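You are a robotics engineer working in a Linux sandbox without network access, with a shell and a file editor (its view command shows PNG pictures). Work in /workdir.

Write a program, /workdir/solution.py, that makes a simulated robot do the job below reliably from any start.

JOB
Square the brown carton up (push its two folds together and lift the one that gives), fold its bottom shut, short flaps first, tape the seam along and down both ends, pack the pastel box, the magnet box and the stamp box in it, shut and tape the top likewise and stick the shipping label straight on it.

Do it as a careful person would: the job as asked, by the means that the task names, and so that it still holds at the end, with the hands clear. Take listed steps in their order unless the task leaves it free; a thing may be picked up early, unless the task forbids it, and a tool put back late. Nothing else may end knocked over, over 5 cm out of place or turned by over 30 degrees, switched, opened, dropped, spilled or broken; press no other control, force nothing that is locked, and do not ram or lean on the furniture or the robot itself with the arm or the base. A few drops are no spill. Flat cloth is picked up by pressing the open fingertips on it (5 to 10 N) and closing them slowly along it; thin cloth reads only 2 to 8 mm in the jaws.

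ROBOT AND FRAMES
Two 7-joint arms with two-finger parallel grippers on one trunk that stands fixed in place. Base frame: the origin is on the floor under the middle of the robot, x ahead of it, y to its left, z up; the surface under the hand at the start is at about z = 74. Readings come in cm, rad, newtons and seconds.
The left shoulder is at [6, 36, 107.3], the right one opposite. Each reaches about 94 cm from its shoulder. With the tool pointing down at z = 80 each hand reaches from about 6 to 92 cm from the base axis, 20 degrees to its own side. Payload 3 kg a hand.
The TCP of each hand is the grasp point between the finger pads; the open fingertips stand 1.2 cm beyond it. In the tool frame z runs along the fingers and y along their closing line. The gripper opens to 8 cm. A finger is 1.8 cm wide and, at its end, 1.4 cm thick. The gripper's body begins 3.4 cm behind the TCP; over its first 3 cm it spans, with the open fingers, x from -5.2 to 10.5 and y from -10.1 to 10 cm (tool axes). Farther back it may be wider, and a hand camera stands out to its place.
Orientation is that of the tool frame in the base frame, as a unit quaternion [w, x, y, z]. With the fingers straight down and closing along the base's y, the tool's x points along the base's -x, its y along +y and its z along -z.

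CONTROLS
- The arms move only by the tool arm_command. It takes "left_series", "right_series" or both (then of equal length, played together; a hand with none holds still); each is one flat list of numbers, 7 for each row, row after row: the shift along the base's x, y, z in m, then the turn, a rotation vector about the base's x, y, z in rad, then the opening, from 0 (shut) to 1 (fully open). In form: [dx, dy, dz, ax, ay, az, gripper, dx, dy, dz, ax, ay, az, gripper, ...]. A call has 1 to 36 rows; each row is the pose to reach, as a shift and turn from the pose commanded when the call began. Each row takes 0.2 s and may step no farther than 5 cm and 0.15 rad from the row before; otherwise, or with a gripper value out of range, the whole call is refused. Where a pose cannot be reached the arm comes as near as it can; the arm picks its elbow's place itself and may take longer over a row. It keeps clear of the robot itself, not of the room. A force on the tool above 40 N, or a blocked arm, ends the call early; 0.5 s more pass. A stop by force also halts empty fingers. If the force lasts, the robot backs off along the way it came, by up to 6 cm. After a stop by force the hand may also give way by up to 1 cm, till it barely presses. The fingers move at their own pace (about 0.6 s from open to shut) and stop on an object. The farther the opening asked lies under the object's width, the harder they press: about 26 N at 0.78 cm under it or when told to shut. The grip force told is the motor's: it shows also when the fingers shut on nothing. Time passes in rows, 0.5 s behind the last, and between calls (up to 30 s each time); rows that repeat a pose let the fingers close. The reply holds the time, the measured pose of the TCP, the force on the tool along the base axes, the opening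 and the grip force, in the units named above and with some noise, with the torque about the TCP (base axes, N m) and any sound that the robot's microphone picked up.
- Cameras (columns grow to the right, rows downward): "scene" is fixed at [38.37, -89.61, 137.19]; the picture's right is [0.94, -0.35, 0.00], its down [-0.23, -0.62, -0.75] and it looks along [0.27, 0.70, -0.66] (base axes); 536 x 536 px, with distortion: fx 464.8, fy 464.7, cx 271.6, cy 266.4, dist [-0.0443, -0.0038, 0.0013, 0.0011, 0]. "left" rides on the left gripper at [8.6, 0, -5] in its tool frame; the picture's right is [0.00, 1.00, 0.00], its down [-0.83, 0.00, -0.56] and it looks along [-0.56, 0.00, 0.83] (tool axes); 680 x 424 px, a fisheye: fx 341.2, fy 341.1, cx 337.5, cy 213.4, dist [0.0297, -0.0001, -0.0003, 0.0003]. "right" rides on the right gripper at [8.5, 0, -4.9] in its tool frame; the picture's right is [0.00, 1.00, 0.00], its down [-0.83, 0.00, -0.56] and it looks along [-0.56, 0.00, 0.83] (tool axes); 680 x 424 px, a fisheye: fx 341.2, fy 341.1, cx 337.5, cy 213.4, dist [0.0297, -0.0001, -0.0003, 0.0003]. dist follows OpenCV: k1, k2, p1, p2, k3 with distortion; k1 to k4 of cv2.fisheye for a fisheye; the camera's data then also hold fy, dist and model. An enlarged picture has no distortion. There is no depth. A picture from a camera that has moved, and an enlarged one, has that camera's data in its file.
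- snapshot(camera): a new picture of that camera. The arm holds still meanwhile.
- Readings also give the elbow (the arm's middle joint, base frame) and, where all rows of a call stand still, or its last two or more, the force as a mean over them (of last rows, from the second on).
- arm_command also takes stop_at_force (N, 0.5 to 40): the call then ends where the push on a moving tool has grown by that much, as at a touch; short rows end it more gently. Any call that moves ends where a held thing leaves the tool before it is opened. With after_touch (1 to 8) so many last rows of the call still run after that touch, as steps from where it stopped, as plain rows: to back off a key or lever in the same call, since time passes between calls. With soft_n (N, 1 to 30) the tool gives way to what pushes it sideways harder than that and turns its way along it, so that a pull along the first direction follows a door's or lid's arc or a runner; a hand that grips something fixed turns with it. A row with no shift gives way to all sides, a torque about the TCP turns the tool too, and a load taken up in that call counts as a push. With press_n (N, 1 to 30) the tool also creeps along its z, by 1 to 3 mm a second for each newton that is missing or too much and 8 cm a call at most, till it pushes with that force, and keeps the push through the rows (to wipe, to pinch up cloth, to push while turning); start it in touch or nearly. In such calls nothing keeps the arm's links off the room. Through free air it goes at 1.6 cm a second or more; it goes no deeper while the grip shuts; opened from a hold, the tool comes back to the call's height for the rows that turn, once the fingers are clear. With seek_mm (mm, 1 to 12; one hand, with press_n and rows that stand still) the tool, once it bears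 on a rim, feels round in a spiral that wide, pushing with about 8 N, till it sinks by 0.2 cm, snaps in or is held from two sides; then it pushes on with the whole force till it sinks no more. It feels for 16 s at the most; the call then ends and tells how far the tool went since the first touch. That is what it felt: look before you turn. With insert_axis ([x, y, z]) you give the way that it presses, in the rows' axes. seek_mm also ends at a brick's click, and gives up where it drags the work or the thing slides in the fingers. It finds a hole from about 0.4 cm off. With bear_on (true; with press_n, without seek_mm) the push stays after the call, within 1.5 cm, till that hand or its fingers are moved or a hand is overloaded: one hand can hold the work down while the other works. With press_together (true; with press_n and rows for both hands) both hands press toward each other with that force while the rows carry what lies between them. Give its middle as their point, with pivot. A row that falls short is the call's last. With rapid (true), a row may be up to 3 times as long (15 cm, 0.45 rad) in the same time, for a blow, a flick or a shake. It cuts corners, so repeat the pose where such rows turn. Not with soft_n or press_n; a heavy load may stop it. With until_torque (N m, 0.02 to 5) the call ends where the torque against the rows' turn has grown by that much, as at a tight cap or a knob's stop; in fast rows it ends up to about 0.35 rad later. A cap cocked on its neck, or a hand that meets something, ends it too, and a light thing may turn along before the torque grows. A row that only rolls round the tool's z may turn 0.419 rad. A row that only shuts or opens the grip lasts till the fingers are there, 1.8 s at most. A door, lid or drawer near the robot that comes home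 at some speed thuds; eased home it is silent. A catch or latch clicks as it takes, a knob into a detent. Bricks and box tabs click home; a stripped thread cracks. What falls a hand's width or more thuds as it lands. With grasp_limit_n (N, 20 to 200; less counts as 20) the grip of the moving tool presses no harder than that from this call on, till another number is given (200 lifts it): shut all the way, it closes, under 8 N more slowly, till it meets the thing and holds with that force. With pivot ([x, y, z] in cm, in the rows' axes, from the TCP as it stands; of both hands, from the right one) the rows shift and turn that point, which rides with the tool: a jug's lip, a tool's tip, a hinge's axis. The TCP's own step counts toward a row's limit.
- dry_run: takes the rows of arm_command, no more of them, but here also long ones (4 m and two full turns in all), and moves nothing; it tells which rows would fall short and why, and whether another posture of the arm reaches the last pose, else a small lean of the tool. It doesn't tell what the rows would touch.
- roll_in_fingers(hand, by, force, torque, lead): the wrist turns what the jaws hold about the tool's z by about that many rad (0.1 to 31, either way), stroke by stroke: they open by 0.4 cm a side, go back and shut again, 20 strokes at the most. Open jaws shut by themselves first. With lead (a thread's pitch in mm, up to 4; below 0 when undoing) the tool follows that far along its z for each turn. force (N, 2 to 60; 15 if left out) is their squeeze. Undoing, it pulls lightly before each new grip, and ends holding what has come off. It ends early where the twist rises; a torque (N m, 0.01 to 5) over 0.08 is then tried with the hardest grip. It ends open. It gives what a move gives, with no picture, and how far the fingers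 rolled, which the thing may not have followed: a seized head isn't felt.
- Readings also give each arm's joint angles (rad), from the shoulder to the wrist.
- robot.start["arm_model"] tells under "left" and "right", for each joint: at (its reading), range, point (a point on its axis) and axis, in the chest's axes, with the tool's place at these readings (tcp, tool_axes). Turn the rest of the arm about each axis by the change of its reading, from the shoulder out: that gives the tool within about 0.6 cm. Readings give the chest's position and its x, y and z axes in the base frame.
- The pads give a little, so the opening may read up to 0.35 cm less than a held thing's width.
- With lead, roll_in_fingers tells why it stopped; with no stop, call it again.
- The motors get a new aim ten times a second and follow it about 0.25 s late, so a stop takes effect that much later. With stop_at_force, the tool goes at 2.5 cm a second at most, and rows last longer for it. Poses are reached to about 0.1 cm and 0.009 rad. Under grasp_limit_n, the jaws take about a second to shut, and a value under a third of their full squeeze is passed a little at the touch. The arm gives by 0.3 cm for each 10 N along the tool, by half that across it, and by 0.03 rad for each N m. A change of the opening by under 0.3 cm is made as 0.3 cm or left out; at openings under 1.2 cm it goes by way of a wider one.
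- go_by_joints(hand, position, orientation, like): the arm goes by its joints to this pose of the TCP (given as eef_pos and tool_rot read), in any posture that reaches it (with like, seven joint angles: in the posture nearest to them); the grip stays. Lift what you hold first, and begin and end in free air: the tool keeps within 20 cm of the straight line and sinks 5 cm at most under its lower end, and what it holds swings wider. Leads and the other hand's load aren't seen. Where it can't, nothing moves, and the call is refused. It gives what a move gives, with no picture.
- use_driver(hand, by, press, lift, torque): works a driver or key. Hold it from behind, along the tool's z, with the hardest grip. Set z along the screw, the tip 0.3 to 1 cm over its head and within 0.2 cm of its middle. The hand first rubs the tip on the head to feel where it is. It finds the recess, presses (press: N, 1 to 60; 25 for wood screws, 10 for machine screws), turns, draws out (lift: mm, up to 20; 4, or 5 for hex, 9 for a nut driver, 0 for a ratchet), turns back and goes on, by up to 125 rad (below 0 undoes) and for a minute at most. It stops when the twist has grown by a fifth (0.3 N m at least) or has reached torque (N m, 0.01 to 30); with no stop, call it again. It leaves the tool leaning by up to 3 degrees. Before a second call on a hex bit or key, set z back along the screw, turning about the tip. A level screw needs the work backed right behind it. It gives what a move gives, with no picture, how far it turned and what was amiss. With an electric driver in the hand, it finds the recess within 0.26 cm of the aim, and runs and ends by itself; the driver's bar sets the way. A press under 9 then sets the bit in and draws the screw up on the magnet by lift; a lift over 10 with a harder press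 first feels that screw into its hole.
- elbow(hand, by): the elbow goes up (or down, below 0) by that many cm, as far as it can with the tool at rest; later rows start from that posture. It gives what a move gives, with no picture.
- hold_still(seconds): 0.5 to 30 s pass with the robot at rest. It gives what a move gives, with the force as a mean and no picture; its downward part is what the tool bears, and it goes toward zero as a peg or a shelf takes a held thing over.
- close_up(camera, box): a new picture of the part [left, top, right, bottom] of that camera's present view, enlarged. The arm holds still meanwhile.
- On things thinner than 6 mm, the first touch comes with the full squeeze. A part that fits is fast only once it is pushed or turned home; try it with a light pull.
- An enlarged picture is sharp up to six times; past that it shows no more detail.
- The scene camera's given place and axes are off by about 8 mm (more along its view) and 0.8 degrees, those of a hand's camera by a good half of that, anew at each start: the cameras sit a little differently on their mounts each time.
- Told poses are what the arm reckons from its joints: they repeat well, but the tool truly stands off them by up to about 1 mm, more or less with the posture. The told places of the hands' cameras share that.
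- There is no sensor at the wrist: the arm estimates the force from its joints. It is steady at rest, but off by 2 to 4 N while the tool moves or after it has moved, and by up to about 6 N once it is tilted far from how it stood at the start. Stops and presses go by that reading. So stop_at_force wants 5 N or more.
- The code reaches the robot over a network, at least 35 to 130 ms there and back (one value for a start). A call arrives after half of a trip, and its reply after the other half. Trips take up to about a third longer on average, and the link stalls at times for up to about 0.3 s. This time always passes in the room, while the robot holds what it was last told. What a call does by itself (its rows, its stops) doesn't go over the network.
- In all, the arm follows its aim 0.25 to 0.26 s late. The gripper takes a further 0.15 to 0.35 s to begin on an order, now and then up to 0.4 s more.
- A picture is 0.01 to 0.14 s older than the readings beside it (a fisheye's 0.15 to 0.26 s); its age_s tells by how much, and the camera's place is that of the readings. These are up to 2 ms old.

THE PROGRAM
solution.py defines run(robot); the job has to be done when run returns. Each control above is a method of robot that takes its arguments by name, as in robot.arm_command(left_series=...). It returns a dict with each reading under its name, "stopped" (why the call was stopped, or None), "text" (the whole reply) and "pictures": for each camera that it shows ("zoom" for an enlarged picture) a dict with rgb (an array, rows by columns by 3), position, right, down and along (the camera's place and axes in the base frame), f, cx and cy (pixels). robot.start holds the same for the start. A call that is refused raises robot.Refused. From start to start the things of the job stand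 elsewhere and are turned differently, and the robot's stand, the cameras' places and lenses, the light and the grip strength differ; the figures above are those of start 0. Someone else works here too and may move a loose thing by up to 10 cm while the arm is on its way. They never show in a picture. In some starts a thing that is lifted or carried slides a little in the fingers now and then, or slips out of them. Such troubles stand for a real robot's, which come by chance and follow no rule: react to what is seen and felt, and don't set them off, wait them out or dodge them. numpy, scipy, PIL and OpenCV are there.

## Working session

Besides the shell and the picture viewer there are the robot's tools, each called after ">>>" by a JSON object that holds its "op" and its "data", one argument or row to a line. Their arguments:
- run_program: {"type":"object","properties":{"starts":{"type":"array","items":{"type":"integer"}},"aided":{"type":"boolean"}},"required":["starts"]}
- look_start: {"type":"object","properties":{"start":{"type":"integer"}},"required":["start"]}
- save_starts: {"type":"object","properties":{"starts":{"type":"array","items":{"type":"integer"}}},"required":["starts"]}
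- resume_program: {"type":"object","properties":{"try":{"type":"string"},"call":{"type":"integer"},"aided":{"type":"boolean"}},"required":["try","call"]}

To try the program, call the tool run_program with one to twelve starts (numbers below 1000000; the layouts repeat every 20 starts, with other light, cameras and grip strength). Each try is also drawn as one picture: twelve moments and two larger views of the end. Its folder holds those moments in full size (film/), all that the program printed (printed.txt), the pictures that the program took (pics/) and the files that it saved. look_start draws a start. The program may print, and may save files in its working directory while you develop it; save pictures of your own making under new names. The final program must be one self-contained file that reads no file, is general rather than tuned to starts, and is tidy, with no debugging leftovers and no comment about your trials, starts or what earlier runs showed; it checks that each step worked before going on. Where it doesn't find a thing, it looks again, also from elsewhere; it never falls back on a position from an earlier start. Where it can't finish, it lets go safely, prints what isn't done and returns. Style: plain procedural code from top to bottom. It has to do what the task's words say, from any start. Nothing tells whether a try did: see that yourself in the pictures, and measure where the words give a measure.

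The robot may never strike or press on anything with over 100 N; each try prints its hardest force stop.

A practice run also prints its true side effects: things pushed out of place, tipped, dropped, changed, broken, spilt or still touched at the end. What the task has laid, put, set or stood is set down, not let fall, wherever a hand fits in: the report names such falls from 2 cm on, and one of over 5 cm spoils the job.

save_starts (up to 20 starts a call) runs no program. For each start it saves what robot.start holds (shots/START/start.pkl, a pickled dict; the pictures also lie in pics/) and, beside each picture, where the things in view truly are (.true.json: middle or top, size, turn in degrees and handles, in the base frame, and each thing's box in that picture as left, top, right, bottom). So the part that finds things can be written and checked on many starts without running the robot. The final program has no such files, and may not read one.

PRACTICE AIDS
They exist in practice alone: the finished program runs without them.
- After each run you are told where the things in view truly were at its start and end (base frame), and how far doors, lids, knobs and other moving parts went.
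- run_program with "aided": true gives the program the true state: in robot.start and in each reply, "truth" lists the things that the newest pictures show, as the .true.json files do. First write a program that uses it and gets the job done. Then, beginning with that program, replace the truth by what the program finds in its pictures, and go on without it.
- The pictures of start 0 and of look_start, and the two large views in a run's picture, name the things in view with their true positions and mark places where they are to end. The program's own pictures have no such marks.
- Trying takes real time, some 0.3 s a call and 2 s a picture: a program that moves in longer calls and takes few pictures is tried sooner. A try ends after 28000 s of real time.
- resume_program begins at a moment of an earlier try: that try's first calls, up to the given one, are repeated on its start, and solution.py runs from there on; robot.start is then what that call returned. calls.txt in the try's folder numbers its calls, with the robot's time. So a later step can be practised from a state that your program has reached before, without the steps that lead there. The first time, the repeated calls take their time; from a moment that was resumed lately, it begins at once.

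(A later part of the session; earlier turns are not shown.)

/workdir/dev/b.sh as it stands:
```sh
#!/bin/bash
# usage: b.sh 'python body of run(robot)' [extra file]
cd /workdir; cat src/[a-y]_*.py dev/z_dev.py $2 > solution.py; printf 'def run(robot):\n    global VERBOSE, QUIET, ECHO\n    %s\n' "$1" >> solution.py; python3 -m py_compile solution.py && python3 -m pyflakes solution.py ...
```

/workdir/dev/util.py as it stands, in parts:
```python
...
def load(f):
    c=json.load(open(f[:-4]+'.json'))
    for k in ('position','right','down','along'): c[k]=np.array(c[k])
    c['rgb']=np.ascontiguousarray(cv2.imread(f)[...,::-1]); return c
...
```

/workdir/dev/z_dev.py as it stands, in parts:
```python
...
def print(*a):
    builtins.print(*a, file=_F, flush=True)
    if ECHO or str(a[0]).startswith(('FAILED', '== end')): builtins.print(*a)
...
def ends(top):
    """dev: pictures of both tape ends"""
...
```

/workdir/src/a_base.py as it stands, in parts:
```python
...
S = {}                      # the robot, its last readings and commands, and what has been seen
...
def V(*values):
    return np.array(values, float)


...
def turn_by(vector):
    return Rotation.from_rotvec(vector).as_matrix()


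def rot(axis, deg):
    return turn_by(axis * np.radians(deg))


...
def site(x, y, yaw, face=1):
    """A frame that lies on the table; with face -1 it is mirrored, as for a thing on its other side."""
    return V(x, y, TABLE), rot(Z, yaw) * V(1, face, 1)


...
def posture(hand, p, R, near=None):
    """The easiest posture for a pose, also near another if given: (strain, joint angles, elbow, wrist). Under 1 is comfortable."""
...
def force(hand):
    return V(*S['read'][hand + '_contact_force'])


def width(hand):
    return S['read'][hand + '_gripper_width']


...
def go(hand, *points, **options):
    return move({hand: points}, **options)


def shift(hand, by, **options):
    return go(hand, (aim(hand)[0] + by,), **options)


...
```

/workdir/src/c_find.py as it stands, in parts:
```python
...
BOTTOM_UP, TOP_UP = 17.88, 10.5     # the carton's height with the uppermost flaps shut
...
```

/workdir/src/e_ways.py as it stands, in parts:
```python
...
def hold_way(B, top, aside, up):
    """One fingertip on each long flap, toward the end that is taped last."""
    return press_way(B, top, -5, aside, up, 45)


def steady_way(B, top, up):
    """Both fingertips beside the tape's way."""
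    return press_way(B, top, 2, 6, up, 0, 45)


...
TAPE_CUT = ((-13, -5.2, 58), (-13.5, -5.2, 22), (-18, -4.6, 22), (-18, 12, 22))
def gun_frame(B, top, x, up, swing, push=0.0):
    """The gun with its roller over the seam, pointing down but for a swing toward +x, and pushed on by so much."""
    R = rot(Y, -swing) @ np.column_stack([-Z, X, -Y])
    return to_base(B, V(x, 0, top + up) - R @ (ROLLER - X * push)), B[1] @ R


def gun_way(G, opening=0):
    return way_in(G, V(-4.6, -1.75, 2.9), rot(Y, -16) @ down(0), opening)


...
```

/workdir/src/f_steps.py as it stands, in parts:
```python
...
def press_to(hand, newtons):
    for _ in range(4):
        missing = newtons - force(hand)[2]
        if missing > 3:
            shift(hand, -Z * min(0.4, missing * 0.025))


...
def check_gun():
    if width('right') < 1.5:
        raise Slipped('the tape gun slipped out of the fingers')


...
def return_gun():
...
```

```bash
cd /workdir; sed -n 1,283p src/a_base.py | sed -n 1,283p | grep -v "^$" | head -260
```

```text
"""Squares a flat carton up, tapes its bottom, packs three boxes, tapes its top and labels it.
Lengths are in cm and angles in degrees. A pose is (position, rotation matrix); a way point is
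(position, rotation, opening), where None keeps the value before.
"""
import cv2
import numpy as np
from scipy.optimize import least_squares
from scipy.spatial.transform import Rotation
HANDS = ('left', 'right')
SIDES = (('left', 1), ('right', -1))
X, Y, Z = np.eye(3)
TABLE = 74.0
TIP = 1.2                   # fingertips beyond the TCP
S = {}                      # the robot, its last readings and commands, and what has been seen
class Failed(Exception):
    """A step that could not be done."""
class Slipped(Failed):
    """A tool has left the fingers."""
def need(ok, trouble):
    if not ok:
        raise Failed(trouble)
# ---------------------------------------------------------------- geometry
def V(*values):
    return np.array(values, float)
def sin(deg):
    return np.sin(np.radians(deg))
def cos(deg):
    return np.cos(np.radians(deg))
def unit(v):
    return v / np.linalg.norm(v, axis=-1, keepdims=True)
def turn_by(vector):
    return Rotation.from_rotvec(vector).as_matrix()
def rot(axis, deg):
    return turn_by(axis * np.radians(deg))
def rotvec(R):
    return Rotation.from_matrix(R).as_rotvec()
def frame(z, x):
    z = unit(z)
    x = unit(x - z * (x @ z))
    return np.column_stack([x, np.cross(z, x), z])
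def down(yaw):
    """Fingers straight down; at yaw 0 they close along y and the camera is on the robot's side."""
    return rot(Z, yaw) @ frame(-Z, -X)
def azimuth(v):
    return float(np.degrees(np.arctan2(v[1], v[0])))
def wrap(deg, period=360):
    return (deg + period / 2) % period - period / 2
def site(x, y, yaw, face=1):
    """A frame that lies on the table; with face -1 it is mirrored, as for a thing on its other side."""
    return V(x, y, TABLE), rot(Z, yaw) * V(1, face, 1)
def plan_of(B):
    return V(B[0][0], B[0][1], azimuth(B[1][:, 0]))
def to_base(B, points):
    return B[0] + np.asarray(points, float) @ B[1].T
def to_frame(B, points):
    return (np.asarray(points, float) - B[0]) @ B[1]
def way_in(B, point, R, opening=None):
    """The way point for a pose of the tool in the frame B."""
    return to_base(B, point), B[1] @ R, opening
def tips_at(B, point, R, opening=None):
    """The way point that puts the fingertips at a point of the frame B."""
    return way_in(B, point - R[:, 2] * TIP, R, opening)
def raised(way, by):
    return (way[0] + Z * by,) + tuple(way[1:])
# ---------------------------------------------------------------- arm model
SHOULDER = V(6, 36, 107.3)
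JOINT_LOW = V(-2.86, -1.73, -2.86, 0.1, -2.86, -0.58, -3.65)
JOINT_HIGH = V(2.86, 1.73, 2.86, 3.04, 2.86, 3.12, 2.08)
MIRROR = V(1, -1, 1)
def postures(p, R):
    """Every posture of the left arm that reaches a pose, sampled over the last joint.
    Returns the joint angles and the places of elbow and wrist, counted from the shoulder.
    """
    q7 = np.linspace(JOINT_LOW[6], JOINT_HIGH[6], 200)
    c, s = np.cos(q7)[:, None], np.sin(q7)[:, None]
    x6, y6 = c * R[:, 0] + s * R[:, 1], c * R[:, 1] - s * R[:, 0]
    wrist = p + 8.8 * x6 - 20.7 * R[:, 2] - SHOULDER
    upper, fore = np.hypot(8.25, 31.6), np.hypot(8.25, 38.4)
    with np.errstate(invalid='ignore'):
        bend = np.arccos(((wrist ** 2).sum(1) - upper ** 2 - fore ** 2) / (2 * upper * fore))
        q4 = bend + np.arctan2(8.25, 31.6) + np.arctan2(8.25, 38.4)
        c4, s4 = np.cos(q4)[:, None], np.sin(q4)[:, None]
        across, along = 8.25 * c4 - 31.6 * s4 - 8.25, 8.25 * s4 + 31.6 * c4 + 38.4
        wx, wz = (wrist * x6).sum(1), wrist @ R[:, 2]
        spread = np.arccos(along[:, 0] / np.hypot(wx, wz))
    found = []
    for k in (1, -1):
        t = np.arctan2(wx, wz) + k * spread
        z4 = np.sin(t)[:, None] * x6 + np.cos(t)[:, None] * R[:, 2]
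        x4 = (wrist - along * z4) / across
        y4 = np.cross(z4, x4)
        x3, z3 = c4 * x4 + s4 * z4, c4 * z4 - s4 * x4
        q5 = np.arctan2((y6 * x4).sum(1), (y6 * y4).sum(1))
        for m in (1, -1):
            q = [np.arctan2(-m * z3[:, 1], m * z3[:, 0]), m * np.arccos(np.clip(z3[:, 2], -1, 1)),
                 np.arctan2(-m * y4[:, 2], -m * x3[:, 2]), q4, q5, (1 - t) % (2 * np.pi) - 1, q7]
            found.append(np.column_stack(q + [8.25 * x3 + 31.6 * z3, wrist]))
    found = np.vstack(found)
    found = found[np.all((found[:, :7] > JOINT_LOW) & (found[:, :7] < JOINT_HIGH), 1)]
    return found[:, :7], found[:, 7:10], found[:, 10:]
def posture(hand, p, R, near=None):
    """The easiest posture for a pose, also near another if given: (strain, joint angles, elbow, wrist). Under 1 is comfortable."""
    m = MIRROR if hand == 'right' else np.ones(3)
    q, elbow, wrist = postures(p * m, R * np.outer(m, m))
    if not len(q):
        return 20 + abs(np.linalg.norm(p * m - 20.7 * R[:, 2] * m - SHOULDER) - 50), None, None, None
    n = unit(wrist)
    out, up = unit(elbow - n * (elbow * n).sum(1)[:, None]), unit(Z - n * n[:, 2:])
    swing = np.arccos(np.clip((out * up).sum(1), -1, 1))
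    room = np.minimum(q - JOINT_LOW, JOINT_HIGH - q).min(1)
    strain = (swing ** 2 + 0.11 * q[:, 4] ** 2 + 0.1 * q[:, 2] ** 2
              + (np.maximum(0, 0.3 - room) / 0.2) ** 2 + (np.maximum(0, 0.9 - q[:, 3]) / 0.2) ** 2)
    i = np.argmin(strain if near is None else strain + 0.3 * ((q - near) ** 2).sum(1))
    return float(strain[i]), q[i], (SHOULDER + elbow[i]) * m, (SHOULDER + wrist[i]) * m
# ---------------------------------------------------------------- moving
def note(reply):
    S['read'].update(reply)
    return reply
def pos(hand):
    return V(*S['read'][hand + '_eef_pos'])
def ori(hand):
    return Rotation.from_quat(np.roll(S['read'][hand + '_tool_rot'], -1)).as_matrix()
def force(hand):
    return V(*S['read'][hand + '_contact_force'])
def width(hand):
    return S['read'][hand + '_gripper_width']
def aim(hand):
    """The pose last commanded."""
    return S['aim'][hand]
def settle_aim(hand, p, R, reply):
    """Books the commanded pose, which is the measured one after a stop; tells whether the hand got there."""
    off, twist = np.linalg.norm(pos(hand) - p), np.linalg.norm(rotvec(ori(hand) @ R.T))
    short = hand + ' hand out of reach' in reply['text'] and (off > 0.2 + 0.04 * np.linalg.norm(force(hand)) or twist > 0.03)
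    S['aim'][hand] = (pos(hand), ori(hand)) if reply['stopped'] or short else (p, R)
    return not reply['stopped'] and not (short and (off > 1.0 or twist > 0.1))
def rows_through(ways, step, turn):
    """Cuts the way points of one or both hands into rows, the same number for each hand."""
    rows = {h: [] for h in ways}
    last = {h: aim(h) + (S['opening'][h],) for h in ways}
    for points in zip(*ways.values()):
        goal = {h: [old if new is None else new for old, new in zip(last[h], tuple(w) + (None, None))]
                for h, w in zip(ways, points)}
        shift = {h: goal[h][0] - last[h][0] for h in ways}
        swing = {h: rotvec(goal[h][1] @ last[h][1].T) for h in ways}
        n = max(max(np.linalg.norm(shift[h]) / step, np.linalg.norm(swing[h]) / np.radians(turn)) for h in ways)
        n = max(1, int(np.ceil(n - 1e-6)))
        for h in ways:
            rows[h] += [(last[h][0] + shift[h] * k / n, turn_by(swing[h] * k / n) @ last[h][1], goal[h][2])
                        for k in range(1, n + 1)]
        last = goal
    return rows
def move(ways, step=4.0, turn=8.0, **options):
    """Leads the hands through their way points; tells whether they got to the end."""
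    rows = rows_through(ways, step, turn)
    for i in range(0, len(next(iter(rows.values()))), 36):
        series = {}
        for h in rows:
            p0, R0 = aim(h)
            series[h + '_series'] = [float(v) for p, R, opening in rows[h][i:i + 36]
                                     for v in (*(p - p0) / 100, *rotvec(R @ R0.T), np.clip(opening / 8, 0, 1))]
        reply = note(S['robot'].arm_command(**series, **options))
        arrived = True
        for h in rows:
            p, R, S['opening'][h] = rows[h][i:i + 36][-1]
            arrived &= settle_aim(h, p, R, reply)
        if not arrived:
            return False
    return True
def go(hand, *points, **options):
    return move({hand: points}, **options)
def shift(hand, by, **options):
    return go(hand, (aim(hand)[0] + by,), **options)
def grip(hand, opening):
    go(hand, (None, None, opening))
def fly(hand, way, then=None, anyhow=True):
    """Goes through free air to a way point, in a posture that also suits the next one; tells whether it got there.
    Where the arm finds no way into that posture, it goes straight or, without anyhow, stays.
    """
    p, R = way[:2]
    q = posture(hand, p, R, then and posture(hand, *then[:2])[1])[1]
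    need(q is not None, 'the %s hand cannot reach %s' % (hand, np.round(p)))
    if np.abs(q - S['read'][hand + '_joint angles']).max() > 0.7:
        try:
            reply = note(S['robot'].go_by_joints(hand=hand, position=p.tolist(), like=q.tolist(),
                                                 orientation=np.roll(Rotation.from_matrix(R).as_quat(), 1).tolist()))
            need(settle_aim(hand, p, R, reply), 'the %s arm met something on its way' % hand)
        except S['robot'].Refused:
            if not anyhow:
                return False
    return go(hand, way)
def wait(seconds):
    note(S['robot'].hold_still(seconds=seconds))
def begin(robot):
    S.clear()
    S.update(robot=robot, read=dict(robot.start), mount={h: np.zeros(6) for h in HANDS},
             cast={h: np.zeros(2) for h in HANDS})
    S['aim'] = {h: (pos(h), ori(h)) for h in HANDS}
    S['opening'] = {h: min(8.0, width(h)) for h in HANDS}
```

```bash
cd /workdir; grep -n "roller" runs/084_start108/log.txt | cut -c1-170; ls runs/084_start108 runs/084_start108/pics | head -40
```

```text
28:      177 roller[5.1,-11.9,8] sw-5 F[-4,1,-2] M-0.11 g20 w2.20 FL[0,1,18] gun[-4.7,1.7,1.6] wall[0.2,7.3]-0
29:      178 roller[16.1,0,8] sw-5 F[-3,0,-3] M-0.22 g21 w2.20 FL[-0,2,18] gun[-4.7,1.7,1.6] wall[0.2,7.3]-0
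30:      179 roller[14.5,0.1,-5] sw-5 F[-0,1,-2] M-0.05 g21 w2.20 FL[-0,3,19] gun[-4.7,1.7,1.6] wall[0.2,7.3]-0
31:      182 roller[12.2,0.1,-5] sw-6 F[2,2,-4] M-0.95 g21 w2.24 FL[-0,2,18] gun[-4.6,1.9,1.6] wall[0.2,7.2]-0
32:      183 roller[12.1,-0.1,-0.8] sw-6 F[1,1,-4] M-0.78 g21 w2.24 FL[-0,2,18] gun[-4.7,1.9,1.5] wall[0.2,7.2]-0
33:      184 roller[11.8,-0.1,0.6] sw-6 F[0,1,-2] M-0.56 g21 w2.24 FL[-0,2,19] gun[-4.7,1.9,1.5] wall[0.2,7.2]-0
34:      187 roller[11.2,0,1.1] sw-6 F[0,1,-1] M-0.80 g21 w2.24 FL[-0,2,18] gun[-4.7,1.9,1.5] wall[0.2,7.2]-0 heard: rip
35:      188 roller[11.2,0,1] sw-6 F[1,1,4] M-0.69 g21 w2.24 FL[-0,2,18] gun[-4.6,1.9,1.6] wall[0.2,7.2]-0
36:      189 roller[11.3,-0,1] sw-6 F[1,1,6] M-0.75 g21 w2.24 FL[-0,1,18] gun[-4.7,1.9,1.5] wall[0.2,7.2]-0
38:      190 roller[9.7,0.1,0.8] sw-11 F[2,1,-1] M-1.08 g21 w2.40 FL[0,2,18] gun[-4.5,2.2,1.5] wall[0.2,7.2]-0
39:      191 roller[9.7,0.1,0.7] sw-12 F[1,1,3] M-1.14 g22 w2.42 FL[-0,2,18] gun[-4.6,2.3,1.4] wall[0.2,7.2]-0
40:      192 roller[9.8,0.1,0.5] sw-12 F[1,0,2] M-1.20 g21 w2.44 FL[-1,2,18] gun[-4.5,2.3,1.4] wall[0.2,7.2]-0
41:      193 roller[9.8,-0,0.1] sw-11 F[1,1,-1] M-1.17 g21 w2.46 FL[-0,1,18] gun[-4.5,2.4,1.5] wall[0.2,7.2]-0 heard: rip
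43:      194 roller[4.7,0.1,0.4] sw-16 F[-1,1,6] M-0.75 g20 w2.78 FL[0,2,18] gun[-4.3,3.1,1.3] wall[0.2,7.2]-0
44:      203 roller[-3.5,0.1,0.3] sw-21 F[-2,1,1] M-0.44 g21 w2.72 FL[0,-1,22] gun[-4.4,2.9,1.4] wall[0.2,7.5]-0 heard: rip, rip, rip
45:      204 roller[-3.5,0.1,0.3] sw-21 F[-2,1,2] M-0.43 g21 w2.72 FL[-0,-1,22] gun[-4.4,2.9,1.4] wall[0.2,7.5]-0
46:      205 roller[-3.5,0.1,0.3] sw-21 F[-2,1,2] M-0.44 g21 w2.72 FL[0,-1,22] gun[-4.4,2.9,1.4] wall[0.2,7.5]-0
47:      206 roller[-3.5,0.1,0.3] sw-21 F[-2,1,1] M-0.44 g21 w2.72 FL[0,-0,22] gun[-4.4,2.9,1.4] wall[0.2,7.5]-0
49:      207 roller[-10,0,0.2] sw-30 F[-1,0,2] M-0.57 g21 w2.56 FL[1,0,25] gun[-4.5,2.6,1.4] wall[0.2,7.5]-0 heard: rip, rip
50:      208 roller[-10,0.1,0.2] sw-30 F[-1,0,3] M-0.62 g22 w2.56 FL[1,0,24] gun[-4.6,2.7,1.4] wall[0.2,7.5]-0
51:      209 roller[-10,0.1,0.2] sw-30 F[-1,0,3] M-0.61 g22 w2.56 FL[1,0,24] gun[-4.6,2.7,1.4] wall[0.2,7.5]-0
52:      210 roller[-10,0.1,0.2] sw-30 F[-1,0,3] M-0.62 g21 w2.56 FL[1,0,24] gun[-4.6,2.7,1.4] wall[0.2,7.5]-0
54:      213 roller[-10.6,0,0.5] sw-45 F[-3,2,2] M-0.58 g21 w2.38 FL[1,0,24] gun[-4.8,2.3,1.4] wall[0.2,7.5]-0 heard: rip
55:      214 roller[-11.2,-0,0.2] sw-58 F[-2,1,-1] M-0.43 g21 w2.36 FL[1,0,25] gun[-4.9,2.2,1.4] wall[0.2,7.6]-0 heard: rip
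56:      215 roller[-11.6,-0,0.4] sw-62 F[-2,0,-0] M-0.56 g21 w2.32 FL[1,0,25] gun[-5,2,1.5] wall[0.2,7.6]-0
57:      216 roller[-12,0,-0.2] sw-63 F[-1,1,3] M-1.04 g21 w2.38 FL[1,-0,24] gun[-4.9,2.3,1.4] wall[0.2,7.6]-0
59:      217 roller[-12.1,0.2,-1.6] sw-61 F[-3,2,4] M-1.13 g21 w2.56 FL[1,0,25] gun[-4.7,2.7,1.3] wall[0.2,7.6]-0
60:      220 roller[-11.4,0.1,-1.6] sw-59 F[-4,2,3] M-1.19 g22 w2.60 FL[1,0,24] gun[-4.6,2.7,1.3] wall[0.2,7.6]-0 heard: rip
61:      221 roller[-11.2,0.1,-1.6] sw-59 F[-4,1,2] M-1.17 g21 w2.60 FL[1,0,25] gun[-4.7,2.7,1.4] wall[0.2,7.6]-0
62:      222 roller[-10.9,0.1,-1.7] sw-59 F[-3,1,2] M-1.23 g21 w2.60 FL[1,0,24] gun[-4.6,2.8,1.4] wall[0.2,7.6]-0
63:      223 roller[-10.6,0.1,-1.7] sw-59 F[-5,0,3] M-1.27 g21 w2.60 FL[1,0,25] gun[-4.6,2.7,1.3] wall[0.2,7.6]-0
64:      224 roller[-10.3,0,-1.7] sw-59 F[-4,0,3] M-1.27 g21 w2.60 FL[0,0,25] gun[-4.7,2.8,1.3] wall[0.2,7.6]-0
65:      225 roller[-10,0.1,-1.7] sw-59 F[-3,1,4] M-1.21 g21 w2.60 FL[1,-0,25] gun[-4.6,2.8,1.3] wall[0.2,7.6]-0
67:      226 roller[-9.6,0.2,-5.1] sw-60 F[-4,3,6] M-1.57 g20 w3.12 FL[1,-0,24] gun[-4.2,3.7,1] wall[0.2,7.6]-0 heard: rip
68:      229 roller[-11.8,0.1,-5.1] sw-60 F[-1,2,3] M-1.37 g21 w3.12 FL[1,-0,25] gun[-4.2,3.7,1.1] wall[0.2,7.6]-0 heard: rip
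70:      230 roller[-11.7,0,-5.3] sw-26 F[-5,2,15] M-2.72 g21 w4.12 FL[1,-0,24] gun[-3.5,4.9,0.8] wall[0.2,6.9]-0 heard: rip, rip
71:      233 roller[-16.6,0,-5] sw-25 F[0,0,10] M-1.97 g21 w4.14 FL[2,-0,23] gun[-3.5,4.9,0.8] wall[0.2,6.9]-0 heard: rip
73:      234 roller[-17.8,-0.1,11.1] sw-22 F[-3,1,-4] M-0.01 g21 w2.32 FL[1,1,23] gun[-6.1,1.3,1.4] wall[0.2,7.5]-0 heard: rip, snap
runs/084_start108:
calls.txt
film
film.png
log.pkl
log.txt
pics
printed.txt
see01.png
see02.png
see03.png
see04.png
solution.py
state0.pkl
state1.pkl
state2.pkl
state3.pkl
state4.pkl
state5.pkl
state6.pkl
state7.pkl
states.pkl

runs/084_start108/pics:
000_left.json
000_left.png
000_right.json
000_right.png
000_scene.json
000_scene.png
007_left.json
007_left.png
009_right.json
009_right.png
016_left.json
016_left.png
019_right.json
019_right.png
026_left.json
026_left.png
```

```bash
cd /workdir; grep -n -i "gun" src/b_see.py src/c_find.py src/d_clear.py | head -30; sed -n '/^def find_gun/,/^def /p' src/c_find.py; sed -n '/^def seam_covered/,/^def /p' src/c_find.py; cat dev/h.py | head -40
```

```text
src/c_find.py:99:def lying_gun(x, y, yaw, face):
src/c_find.py:100:    """The tape gun's frame. It lies flat on its side plate (face 1), or on its roll with the handle tipped down."""
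src/c_find.py:105:def gun_shape(face):
src/c_find.py:106:    """What shows red of the tape gun: its handle and its hub, both partly hidden when the side plate is up."""
src/c_find.py:110:    return to_frame(site(0, 0, 0), to_base(lying_gun(0, 0, 0, face), faces))
src/c_find.py:113:def find_gun(pictures):
src/c_find.py:114:    """The tape gun's (x, y, yaw, face); its x runs from the handle to the roller."""
src/c_find.py:119:        shape = gun_shape(face)
src/d_clear.py:22:    card, gun, label = (site(*S[name]) for name in ('card', 'gun', 'label'))
src/d_clear.py:25:              'gun': [(gun, (-15.4, -2.9, 0), (-2, -0.7, 4.5)), (gun, (-3.5, -4.6, 0), (9.2, 6.3, 5.8)),
src/d_clear.py:26:                      (gun, (9, -6.3, 0), (15.4, 0, 5.8))],
def find_gun(pictures):
    """The tape gun's (x, y, yaw, face); its x runs from the handle to the roller."""
    pictures = [p for p in pictures if p['hand'] == 'right']
    x, y, _ = strongest(*on_table(pictures, 'red', 5), 4)
    for face, marks in ((1, [(3.7, 0.85)]), (-1, [(-12, 1.8), (-9.5, 1.8), (-7, 1.8), (3.7, -3.2)])):
        starts = [(*(V(x, y, 0) - rot(Z, yaw) @ V(*mark, 0))[:2], yaw) for yaw in range(-180, 180, 10) for mark in marks]
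        shape = gun_shape(face)
        place, fill = fit_shape(views_of(pictures, 'red'), lambda: shape, starts, (1, 1, 4))
        if fill > 0.6:
            return V(*place, face)
    return None


def find_box(pictures, name, near=None, floor=0.0):
def seam_covered(pictures, B, top):
    """Whether the seam differs in colour or gloss from the flaps beside it all along."""
    x, y = np.meshgrid(np.arange(-9.5, 9.6, 1.9), np.arange(-6.5, 6.6, 0.5), indexing='ij')
    points, aside = to_base(B, np.stack([x, y, np.full_like(x, top)], -1)), np.abs(y[0])
    contrast = 0
    for p in pictures:
        rg, gb, level = colours(p)
        for values in (sample(p, image, points) for image in (rg, gb, np.log(level) / 2)):
            contrast = contrast + np.abs(np.median(values[:, aside < 1.3], 1) - np.median(values[:, aside > 3.9], 1))
    return contrast.min() > 0.13


def find_sheet(pictures, x, y, height):
import glob,pickle,json,time,sys
for _f in sorted(glob.glob('/workdir/src/[a-y]_*.py')): exec(compile(open(_f).read(),_f,'exec'))
def save(im,f='/workdir/pics/m.png'): cv2.imwrite(f,np.ascontiguousarray(np.clip(im,0,255).astype(np.uint8)[...,::-1] if im.ndim==3 else np.clip(im,0,255).astype(np.uint8)))
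def tile(ims,cols):
    ims=list(ims)+[np.zeros_like(ims[0])]*(-len(ims)%cols)
    return np.vstack([np.hstack(ims[i:i+cols]) for i in range(0,len(ims),cols)])
def surveys():
    for f in sorted(glob.glob('/workdir/runs/04[78]*/survey.pkl')):
        n=int(f.split('start')[1].split('/')[0]); S.clear(); S['mount']={h:np.zeros(6) for h in HANDS}; S['cast']={h:np.zeros(2) for h in HANDS}
        pics=pickle.load(open(f,'rb')); T={t['name']:t for p in pics for t in p['truth']}
        yield n,pics,T
def true_flat(T):
    t=T['brown carton']; yaw=t['yaw']+90; c=V(*t['centre'][:2],0)-rot(Z,yaw)@Y*7.5
    return V(c[0],c[1],yaw)
def true_place(t,dy=0): return V(*t['centre'][:2],t['yaw']+dy)
def err(a,b,per=360): return 'None' if a is None else '(%.2f %.2f %.1f)'%(a[0]-b[0],a[1]-b[1],wrap(a[2]-b[2],per))
def layout(n):
    T={}
    for c in ('left','right','scene'):
        d=json.load(open(f'/workdir/shots/{n%20}/pics/000_{c}.true.json'))
        d=d if isinstance(d,list) else d.get('things',d)
        T.update({t['name']:t for t in d})
    return T
_surveys=surveys
def surveys():
    for n,pics,T in _surveys(): yield n,pics,{**layout(n),**T}
def layouts():
    L=pickle.load(open('/workdir/dev/layouts.pkl','rb'))
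    if L[3]['gun'] is None: L[3]['gun']=V(53,-56,10); L[4]['gun']=V(53,-66,10)
    L[17]['card']=V(86,-24,-6); L[7]['card']=V(90,-27,5); L[9]['card']=V(72,-28,-7)
    return L
def px(p): p=np.asarray(p); return np.stack([(42-p[...,1])*2.6,(102-p[...,0])*2.6],-1).astype(np.int32)
def draw(im,place,lo,hi,col,t=1):
    cv2.polylines(im,[px(to_base(site(*place),[(lo[0],lo[1],0),(hi[0],lo[1],0),(hi[0],hi[1],0),(lo[0],hi[1],0)]))],True,col,t)
def draw_layout(n,l):
    im=np.full((240,300,3),255,np.uint8); cv2.putText(im,str(n),(4,16),0,0.5,(0,0,0),1)
    cv2.line(im,px(V(l['table'][0],42)).tolist(),px(V(l['table'][0],-80)).tolist(),(150,150,150))
    for s in (36,-36): cv2.circle(im,px(V(12,s)).tolist(),3,(0,0,0),-1)
    draw(im,l['card'],(0,-21),(16,21),(0,0,255)); draw(im,l['gun'],(-15.3,-2.9),(-2,-0.7),(255,0,0)); draw(im,l['gun'],(-3,-6.2),(15.3,6.2),(255,0,0))
    draw(im,l['flat'],-FLAT,FLAT,(160,110,50)); draw(im,l['label'],(-3.3,-6),(8.5,6),(0,0,0)); draw(im,l['label'],-LABEL,LABEL,(120,120,120))
```

```bash
cd /workdir/dev; cat > t1.py <<'E'
from h import *
import re
for d in sorted(glob.glob('/workdir/runs/082_start*')):
    for i,top in ((6,BOTTOM_UP),(11,TOP_UP)):
        try: st=pickle.load(open(f'{d}/state{i}.pkl','rb'))
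        except: continue
        B=site(*st['carton']); out=[]
        for (x,up,sw) in ((12.4,-5,5),(12.4,0,5),(0,1,5),(-12.8,1,5),(-12.4,-5,58)):
            o=[]
            for lead in ((0,10,20) if x>5 else (0,)):
                p,R,_=gun_way(gun_frame(B,top,x,up,sw)); R=turn_by(B[1][:,1]*np.radians(lead))@R
                s,q,_,_=posture('right',p,R); o.append('%.1f'%s+('' if q is None else '(%.1f,%.1f)'%(q[3],q[6])))
            out.append(' '.join(o))
        print(d[-3:],np.round(st['carton']),' | '.join(out))
E
python3 t1.py; ls ../runs/084_start108/film; sed -n 1,30p ../runs/084_start108/calls.txt | head -3
```

```text
102 [ 61. -23.  18.] 0.1(1.3,1.0) 0.1(1.2,1.2) 0.1(1.1,1.4) | 0.1(1.2,1.0) 0.1(1.1,1.2) 0.1(1.1,1.4) | 0.1(1.8,0.9) | 0.3(2.2,0.7) | 0.1(2.7,-0.6)
102 [ 61. -22.  19.] 0.1(1.3,0.9) 0.1(1.2,1.1) 0.1(1.1,1.3) | 0.1(1.3,1.0) 0.1(1.2,1.1) 0.1(1.1,1.3) | 0.1(1.8,0.8) | 0.1(2.2,0.6) | 0.1(2.7,-0.8)
104 [ 56. -24.  17.] 0.1(1.5,0.9) 0.1(1.4,1.1) 0.1(1.4,1.2) | 0.1(1.5,1.0) 0.1(1.4,1.2) 0.1(1.4,1.3) | 0.1(2.0,0.8) | 0.1(2.3,0.7) | 0.3(2.8,-0.7)
104 [ 57. -25.  19.] 0.1(1.5,0.8) 0.1(1.4,1.0) 0.1(1.3,1.2) | 0.1(1.4,0.9) 0.1(1.4,1.0) 0.1(1.3,1.2) | 0.1(1.9,0.7) | 0.1(2.3,0.6) | 0.1(2.7,-0.8)
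105 [ 57. -23.  19.] 0.1(1.5,0.9) 0.1(1.4,1.1) 0.1(1.4,1.3) | 0.1(1.5,1.0) 0.1(1.4,1.2) 0.1(1.3,1.3) | 0.1(1.9,0.8) | 0.1(2.3,0.7) | 0.3(2.8,-0.7)
105 [ 55. -20.  21.] 0.1(1.5,0.8) 0.1(1.5,1.0) 0.1(1.4,1.2) | 0.1(1.5,0.8) 0.1(1.5,1.0) 0.1(1.4,1.2) | 0.1(2.0,0.7) | 0.1(2.4,0.6) | 0.3(2.8,-0.8)
107 [ 57. -24.  20.] 0.1(1.4,0.9) 0.1(1.4,1.1) 0.1(1.3,1.3) | 0.1(1.4,1.0) 0.1(1.3,1.2) 0.1(1.3,1.4) | 0.1(1.9,0.8) | 0.1(2.3,0.7) | 0.1(2.8,-0.6)
107 [ 57. -23.  19.] 0.1(1.5,0.8) 0.1(1.4,1.0) 0.1(1.3,1.2) | 0.1(1.5,0.9) 0.1(1.4,1.0) 0.1(1.3,1.2) | 0.1(2.0,0.7) | 0.1(2.3,0.6) | 0.1(2.8,-0.8)
108 [ 56. -24.  20.] 0.1(1.5,0.9) 0.1(1.4,1.1) 0.1(1.4,1.3) | 0.1(1.4,1.0) 0.1(1.4,1.2) 0.1(1.3,1.3) | 0.1(1.9,0.8) | 0.1(2.3,0.7) | 0.2(2.8,-0.7)
108 [ 59. -24.  19.] 0.1(1.3,0.8) 0.1(1.3,1.0) 0.1(1.2,1.2) | 0.1(1.3,0.9) 0.1(1.3,1.1) 0.1(1.2,1.3) | 0.1(1.9,0.7) | 0.1(2.3,0.6) | 0.1(2.7,-0.8)
109 [ 58. -24.  37.] 0.1(1.1,0.9) 0.1(1.0,1.1) 0.2(0.9,1.3) | 0.1(1.0,1.0) 0.1(0.9,1.2) 0.4(0.8,1.4) | 0.1(1.6,0.8) | 0.1(1.9,0.6) | 0.0(2.3,-0.7)
109 [ 54. -24.  21.] 0.1(1.6,0.8) 0.1(1.5,0.9) 0.1(1.5,1.1) | 0.1(1.6,0.8) 0.1(1.5,1.0) 0.1(1.5,1.2) | 0.1(2.0,0.7) | 0.1(2.4,0.5) | 0.2(2.8,-0.8)
110 [ 57. -26.  18.] 0.1(1.4,0.9) 0.1(1.4,1.1) 0.1(1.3,1.3) | 0.1(1.4,1.0) 0.1(1.4,1.2) 0.1(1.3,1.3) | 0.1(1.9,0.8) | 0.1(2.3,0.7) | 0.1(2.8,-0.6)
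110 [ 57. -26.  19.] 0.1(1.4,0.8) 0.1(1.4,1.0) 0.1(1.3,1.2) | 0.1(1.4,0.9) 0.1(1.4,1.0) 0.1(1.3,1.2) | 0.1(1.9,0.7) | 0.1(2.3,0.5) | 0.1(2.7,-0.8)
111 [ 53. -24.  22.] 0.1(1.6,0.8) 0.1(1.6,1.0) 0.1(1.5,1.2) | 0.1(1.6,0.9) 0.1(1.5,1.1) 0.1(1.5,1.3) | 0.1(2.0,0.8) | 0.1(2.4,0.6) | 0.2(2.8,-0.7)
112 [ 53. -24.  22.] 0.1(1.6,0.8) 0.1(1.5,1.0) 0.1(1.5,1.2) | 0.1(1.6,0.9) 0.1(1.5,1.1) 0.1(1.4,1.3) | 0.1(2.0,0.8) | 0.1(2.3,0.6) | 0.1(2.8,-0.7)
112 [ 49. -27.  23.] 0.1(1.8,0.7) 0.1(1.7,0.8) 0.1(1.7,1.0) | 0.1(1.8,0.7) 0.1(1.7,0.9) 0.1(1.7,1.1) | 0.1(2.2,0.6) | 0.1(2.5,0.5) | 0.1(2.8,-0.9)
113 [ 61. -22.  14.] 0.2(1.3,1.0) 0.2(1.2,1.2) 0.1(1.2,1.4) | 0.2(1.3,1.0) 0.1(1.2,1.2) 0.1(1.1,1.4) | 0.1(1.8,0.9) | 0.1(2.3,0.8) | 0.3(2.8,-0.6)
113 [ 62. -17.  19.] 0.2(1.2,1.0) 0.1(1.1,1.1) 0.1(1.0,1.3) | 0.2(1.2,1.0) 0.2(1.1,1.2) 0.2(1.0,1.4) | 0.1(1.8,0.8) | 0.1(2.2,0.6) | 0.1(2.7,-0.7)
114 [ 58. -23.  21.] 0.1(1.4,0.9) 0.1(1.3,1.1) 0.1(1.3,1.3) | 0.1(1.4,1.0) 0.1(1.3,1.2) 0.1(1.2,1.4) | 0.1(1.9,0.8) | 0.1(2.2,0.7) | 0.1(2.7,-0.6)
114 [ 56. -26.  19.] 0.1(1.5,0.8) 0.1(1.4,1.0) 0.1(1.4,1.2) | 0.1(1.5,0.8) 0.1(1.4,1.0) 0.1(1.4,1.2) | 0.1(2.0,0.7) | 0.1(2.3,0.5) | 0.1(2.7,-0.8)
115 [ 58. -22.  19.] 0.1(1.4,0.9) 0.1(1.3,1.1) 0.1(1.3,1.3) | 0.2(1.4,1.0) 0.1(1.3,1.2) 0.1(1.2,1.4) | 0.1(1.9,0.8) | 0.1(2.3,0.7) | 0.2(2.8,-0.6)
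115 [ 58. -22.  20.] 0.1(1.4,0.8) 0.1(1.3,1.0) 0.1(1.3,1.2) | 0.1(1.4,0.9) 0.1(1.3,1.1) 0.1(1.3,1.3) | 0.1(1.9,0.7) | 0.1(2.3,0.6) | 0.1(2.7,-0.8)
00_0s.png
01_26s.png
02_49s.png
03_72s.png
04_101s.png
05_130s.png
06_156s.png
07_195s.png
08_241s.png
09_300s.png
10_354s.png
11_404s.png
1 2.0 s go_by_joints
2 2.8 s arm_command
3 5.5 s go_by_joints
```

```bash
cd /workdir/dev; cat > x.py <<'E'
def x1():
    global TAPING
    top = TAPING = BOTTOM_UP; B = site(*S['carton'])
    def along(x, up, swing, lead=0, step=0.8, turn=3.5):
        p, R, _ = gun_way(gun_frame(B, top, x, up, swing))
        go('right', (p, rot(B[1][:, 1], lead) @ R), step=step, turn=turn)
        check_gun()
    def moment(): return -V(*S['read']['right_wrist_torque']) @ B[1][:, 1]
    along(13.6, -5, 5); m0 = moment(); w0 = width('right'); weight = force('right')[2]
    for lead in np.arange(0, 18, 1.5):
        along(12.2, -5, 5, lead)
        if moment() - m0 > 1.15: break
    for lead in np.arange(lead - 1, -3, -1):
        along(12.2, -5, 5, lead)
        if moment() - m0 < 0.65: break
    for up in (-4, -2.5, -1, 0, 0.6, 1.2, 1.9): along(12.2, up, 5, lead)
    along(12.8, 1.9, 5, 0)
    tw = (width('right') - w0) * 28 + 1
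    along(10.7, 1.9, 5, tw); weight = force('right')[2]
    for up in np.arange(1.7, 0.3, -0.15):
        along(10.7, up, 5, tw)
        if force('right')[2] - weight > 5: break
    for x in (9, 4): along(x, up, 5, tw)
    go('left', hold_way(B, top, 0, 4), steady_way(B, top, 5), steady_way(B, top, 0.7), step=2)
    go('left', steady_way(B, top, -0.4), step=0.5)
    press_to('left', 25)
    for x in (-4, -10, -11.5, -13.2): along(x, up, 5, tw)
    along(-13.2, 0.6, 58, tw); along(-13.2, -0.5, 58, tw); m0 = moment()
    for x in np.arange(-12.8, -11.3, 0.2):
        along(x, -0.5, 58, tw)
        if m0 - moment() > 0.5: break
    for up in (-2, -3.5, -5.2): along(x, up, 58, tw)
    for st in TAPE_CUT: along(*st, tw, step=2, turn=7)
    TAPING = 0
    shift('left', B[1] @ V(0, 8, 14))
    return_gun()
    ends(top)
E
./b.sh 'ECHO=True; dev_run(robot,[x1],"084_start108",call=181)' dev/x.py
```

```text
(no output)
```

>>> {"op": "resume_program", "data": {
  "try": "084_start108",
  "call": 181,
  "aided": true
}}

```text
start 108: the program ran to its end; ended at 396 s after 73 calls; force stops 0; side effects: none; picture: runs/085_start108/film.png
truly, at the start (base frame, cm): brown carton middle [66.3, -23.8, 74.2], turned -80.0 degrees; pastel box middle [49.0, -0.8, 75.3], turned -114.0 degrees; brown carton inside top [62.0, -24.6, 81.8], turned -80.0 degrees; magnet box middle [82.3, -2.8, 75.6], turned -77.0 degrees; stamp box middle [66.1, -5.0, 75.8], turned -25.0 degrees; shipping label middle [68.6, 13.4, 81.5], turned -100.0 degrees; brown carton back bottom flap middle [60.2, -40.1, 75.1], turned to 0.0 degrees (shut 90.0, open 0.0); brown carton right bottom flap middle [61.2, -43.5, 74.4], turned to -0.0 degrees (shut 90.0, open 0.0); brown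 carton front bottom flap middle [57.6, -25.3, 74.2], turned to 0.0 degrees (shut 90.0, open 0.0); brown carton left bottom flap middle [57.4, -21.8, 74.8], turned to 0.0 degrees (shut 90.0, open 0.0); brown carton back wall middle [69.0, -38.6, 75.1], turned to 178.0 degrees (shut 90.0, open 0.0); brown carton right wall middle [69.6, -42.0, 74.4], turned to 2.0 degrees (shut 90.0, open 0.0); brown carton left wall middle [65.7, -20.3, 74.8], turned to 2.0 degrees (shut 90.0, open 0.0); red tape gun middle [62.9, -60.6, 76.9], turned 10.0 degrees; brown carton back top flap middle [77.7, -37.0, 75.1], turned to 0.0 degrees (shut 90.0, open 0.0); brown carton right top flap middle [77.9, -40.5, 74.4], turned to -0.0 degrees (shut 90.0, open 0.0)
truly, at the end (base frame, cm): brown carton middle [54.7, -16.4, 86.6], turned -162.0 degrees; pastel box middle [49.0, -0.8, 75.3], turned -114.0 degrees; brown carton inside top [57.1, -23.7, 91.1], turned -162.0 degrees; magnet box middle [82.3, -2.8, 75.6], turned -77.0 degrees; stamp box middle [66.1, -4.4, 75.8], turned -28.0 degrees; shipping label middle [68.6, 13.4, 81.5], turned -100.0 degrees; brown carton right bottom flap middle [50.0, -26.1, 90.9], turned to 96.3 degrees (shut 90.0, open 0.0); brown carton left bottom flap middle [64.0, -21.4, 90.8], turned to 97.3 degrees (shut 90.0, open 0.0); brown carton right wall middle [46.4, -27.2, 86.6], turned to 89.3 degrees (shut 90.0, open 0.0); brown carton left wall middle [67.6, -20.2, 86.6], turned to 89.3 degrees (shut 90.0, open 0.0); brown carton front bottom flap middle [55.9, -20.0, 91.7], turned to 90.7 degrees (shut 90.0, open 0.0); brown carton back bottom flap middle [58.1, -27.4, 91.7], turned to 90.6 degrees (shut 90.0, open 0.0); label feeder middle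 [71.1, 13.0, 77.7], turned -100.0 degrees; brown carton right top flap middle [46.4, -27.2, 78.2], turned to -0.0 degrees (shut 90.0, open 0.0); brown carton left top flap middle [67.6, -20.2, 78.2], turned to 0.0 degrees (shut 90.0, open 0.0); brown carton back wall middle [59.3, -31.0, 86.6], turned to 90.7 degrees (shut 90.0, open 0.0)
truly, parts that move: brown carton back bottom flap turns from 90 (shut) to 0 (open) degrees: 0 at the start, -1.8 to 90.8 on the way, 90.6 at the end; brown carton right bottom flap turns from 90 (shut) to 0 (open) degrees: -0 at the start, -1.2 to 161.8 on the way, 96.3 at the end; brown carton front bottom flap turns from 90 (shut) to 0 (open) degrees: 0 at the start, 0 to 90.7 on the way, 90.7 at the end; brown carton left bottom flap turns from 90 (shut) to 0 (open) degrees: 0 at the start, -0.7 to 159.1 on the way, 97.3 at the end; brown carton back wall turns from 90 (shut) to 0 (open) degrees: 178 at the start, 71.1 to 178 on the way, 90.7 at the end; brown carton right wall turns from 90 (shut) to 0 (open) degrees: 2 at the start, 2 to 108.9 on the way, 89.3 at the end; brown carton left wall turns from 90 (shut) to 0 (open) degrees: 2 at the start, 2 to 108.9 on the way, 89.3 at the end; brown carton back top flap turns from 90 (shut) to 0 (open) degrees: 0 at the start, 0 to 4 on the way, 0.6 at the end
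.6,0.1,1.7] sw-4 F[0,2,4] M-0.49 g21 w2.20 FL[1,-0,22] gun[-5.4,1.7,1.4] wall[0.1,7.4]-0
      219 roller[-13.6,0,1.6] sw-4 F[-1,1,-4] M-0.22 g21 w2.20 FL[1,-0,22] gun[-5.4,1.7,1.5] wall[0.2,7.5]-0
      220 roller[-13.4,0.1,0.3] sw-57 F[-3,1,-4] M0.11 g21 w2.24 FL[3,1,22] gun[-5.5,1.6,1.4] wall[0.2,7.5]-0
      221 roller[-13.4,0,-0.7] sw-57 F[-3,1,-2] M0.02 g21 w2.24 FL[3,0,23] gun[-5.5,1.6,1.4] wall[0.2,7.5]-0
      222 roller[-13,-0,-0.8] sw-57 F[-4,2,-5] M0.05 g21 w2.24 FL[3,0,23] gun[-5.5,1.6,1.4] wall[0.2,7.5]-0
      223 roller[-13,-0,-0.9] sw-56 F[-5,1,-3] M0.36 g21 w2.24 FL[3,0,23] gun[-5.5,1.6,1.4] wall[0.2,7.5]-0
      224 roller[-12.8,-0,-0.9] sw-56 F[-7,2,-3] M0.42 g21 w2.26 FL[3,0,23] gun[-5.4,1.5,1.4] wall[0.2,7.5]-0 heard: rip
   #225 SLID red tape g [-5.4,1.8,1.5]>[-5.5,1.4,1.4] yaw 18.0 tilt 91
      225 roller[-12.6,0,-0.9] sw-56 F[-7,1,-3] M0.46 g21 w2.28 FL[3,0,23] gun[-5.5,1.4,1.4] wall[0.2,7.5]-0
      226 roller[-12.5,0,-0.9] sw-56 F[-8,2,-1] M0.52 g21 w2.32 FL[3,0,23] gun[-5.6,1.4,1.3] wall[0.2,7.5]-0
      227 roller[-12.3,0,-0.9] sw-56 F[-7,1,-2] M0.58 g21 w2.36 FL[3,0,23] gun[-5.6,1.2,1.4] wall[0.2,7.5]-0
      228 roller[-12.2,0,-2.3] sw-57 F[-5,1,-2] M0.49 g21 w2.36 FL[3,0,23] gun[-5.6,1.2,1.4] wall[0.2,7.5]-0 heard: rip
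      229 roller[-12.2,0,-3.8] sw-56 F[-6,2,-3] M0.33 g22 w2.36 FL[2,1,23] gun[-5.6,1.2,1.4] wall[0.2,7.5]-0
      230 roller[-12.2,0.1,-5.5] sw-56 F[-5,2,-2] M0.43 g22 w2.36 FL[2,1,23] gun[-5.6,1.2,1.3] wall[0.2,7.6]-0
      231 roller[-13.2,-0,-5.4] sw-57 F[-3,1,-4] M0.11 g20 w2.36 FL[2,1,23] gun[-5.6,1.2,1.3] wall[0.2,7.6]-0
   #232 SLID red tape g [-5.5,1.4,1.4]>[-5.6,1.1,1.3] yaw 17.0 tilt 90
      232 roller[-14.2,0.2,-5.1] sw-20 F[-10,-0,5] M0.60 g21 w2.44 FL[2,1,23] gun[-5.6,1.1,1.3] wall[0.2,7.6]-0
   #233 SLID red tape g [-5.6,1.1,1.3]>[-5.6,1.4,1.4] yaw 17.0 tilt 90
      233 roller[-18.1,0,-4.6] sw-22 F[-2,1,-3] M-0.18 g21 w2.32 FL[2,1,23] gun[-5.6,1.4,1.4] wall[0.2,7.6]-0
      234 roller[-18.3,-0,12] sw-21 F[-3,1,-5] M-0.20 g21 w2.30 FL[0,1,23] gun[-5.6,1.3,1.4] wall[0.2,7.6]-0 heard: snap
   #236 SLID red tape g [-5.6,1.4,1.4]>[-5.4,1.8,2.1] yaw 10.0 tilt 6
   #237 SLID red tape g [-5.4,1.8,2.1]>[-5.6,1.7,1.6] yaw 10.0 tilt 0
   #246 close_  3.75 times; it has an f, cx and cy of its own
   #249 close_  3.23 times; it has an f, cx and cy of its own
   #253 close_  6.67 times; it has an f, cx and cy of its own
   #254 close_  6.69 times; it has an f, cx and cy of its own
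== end at call 254 t=395
```

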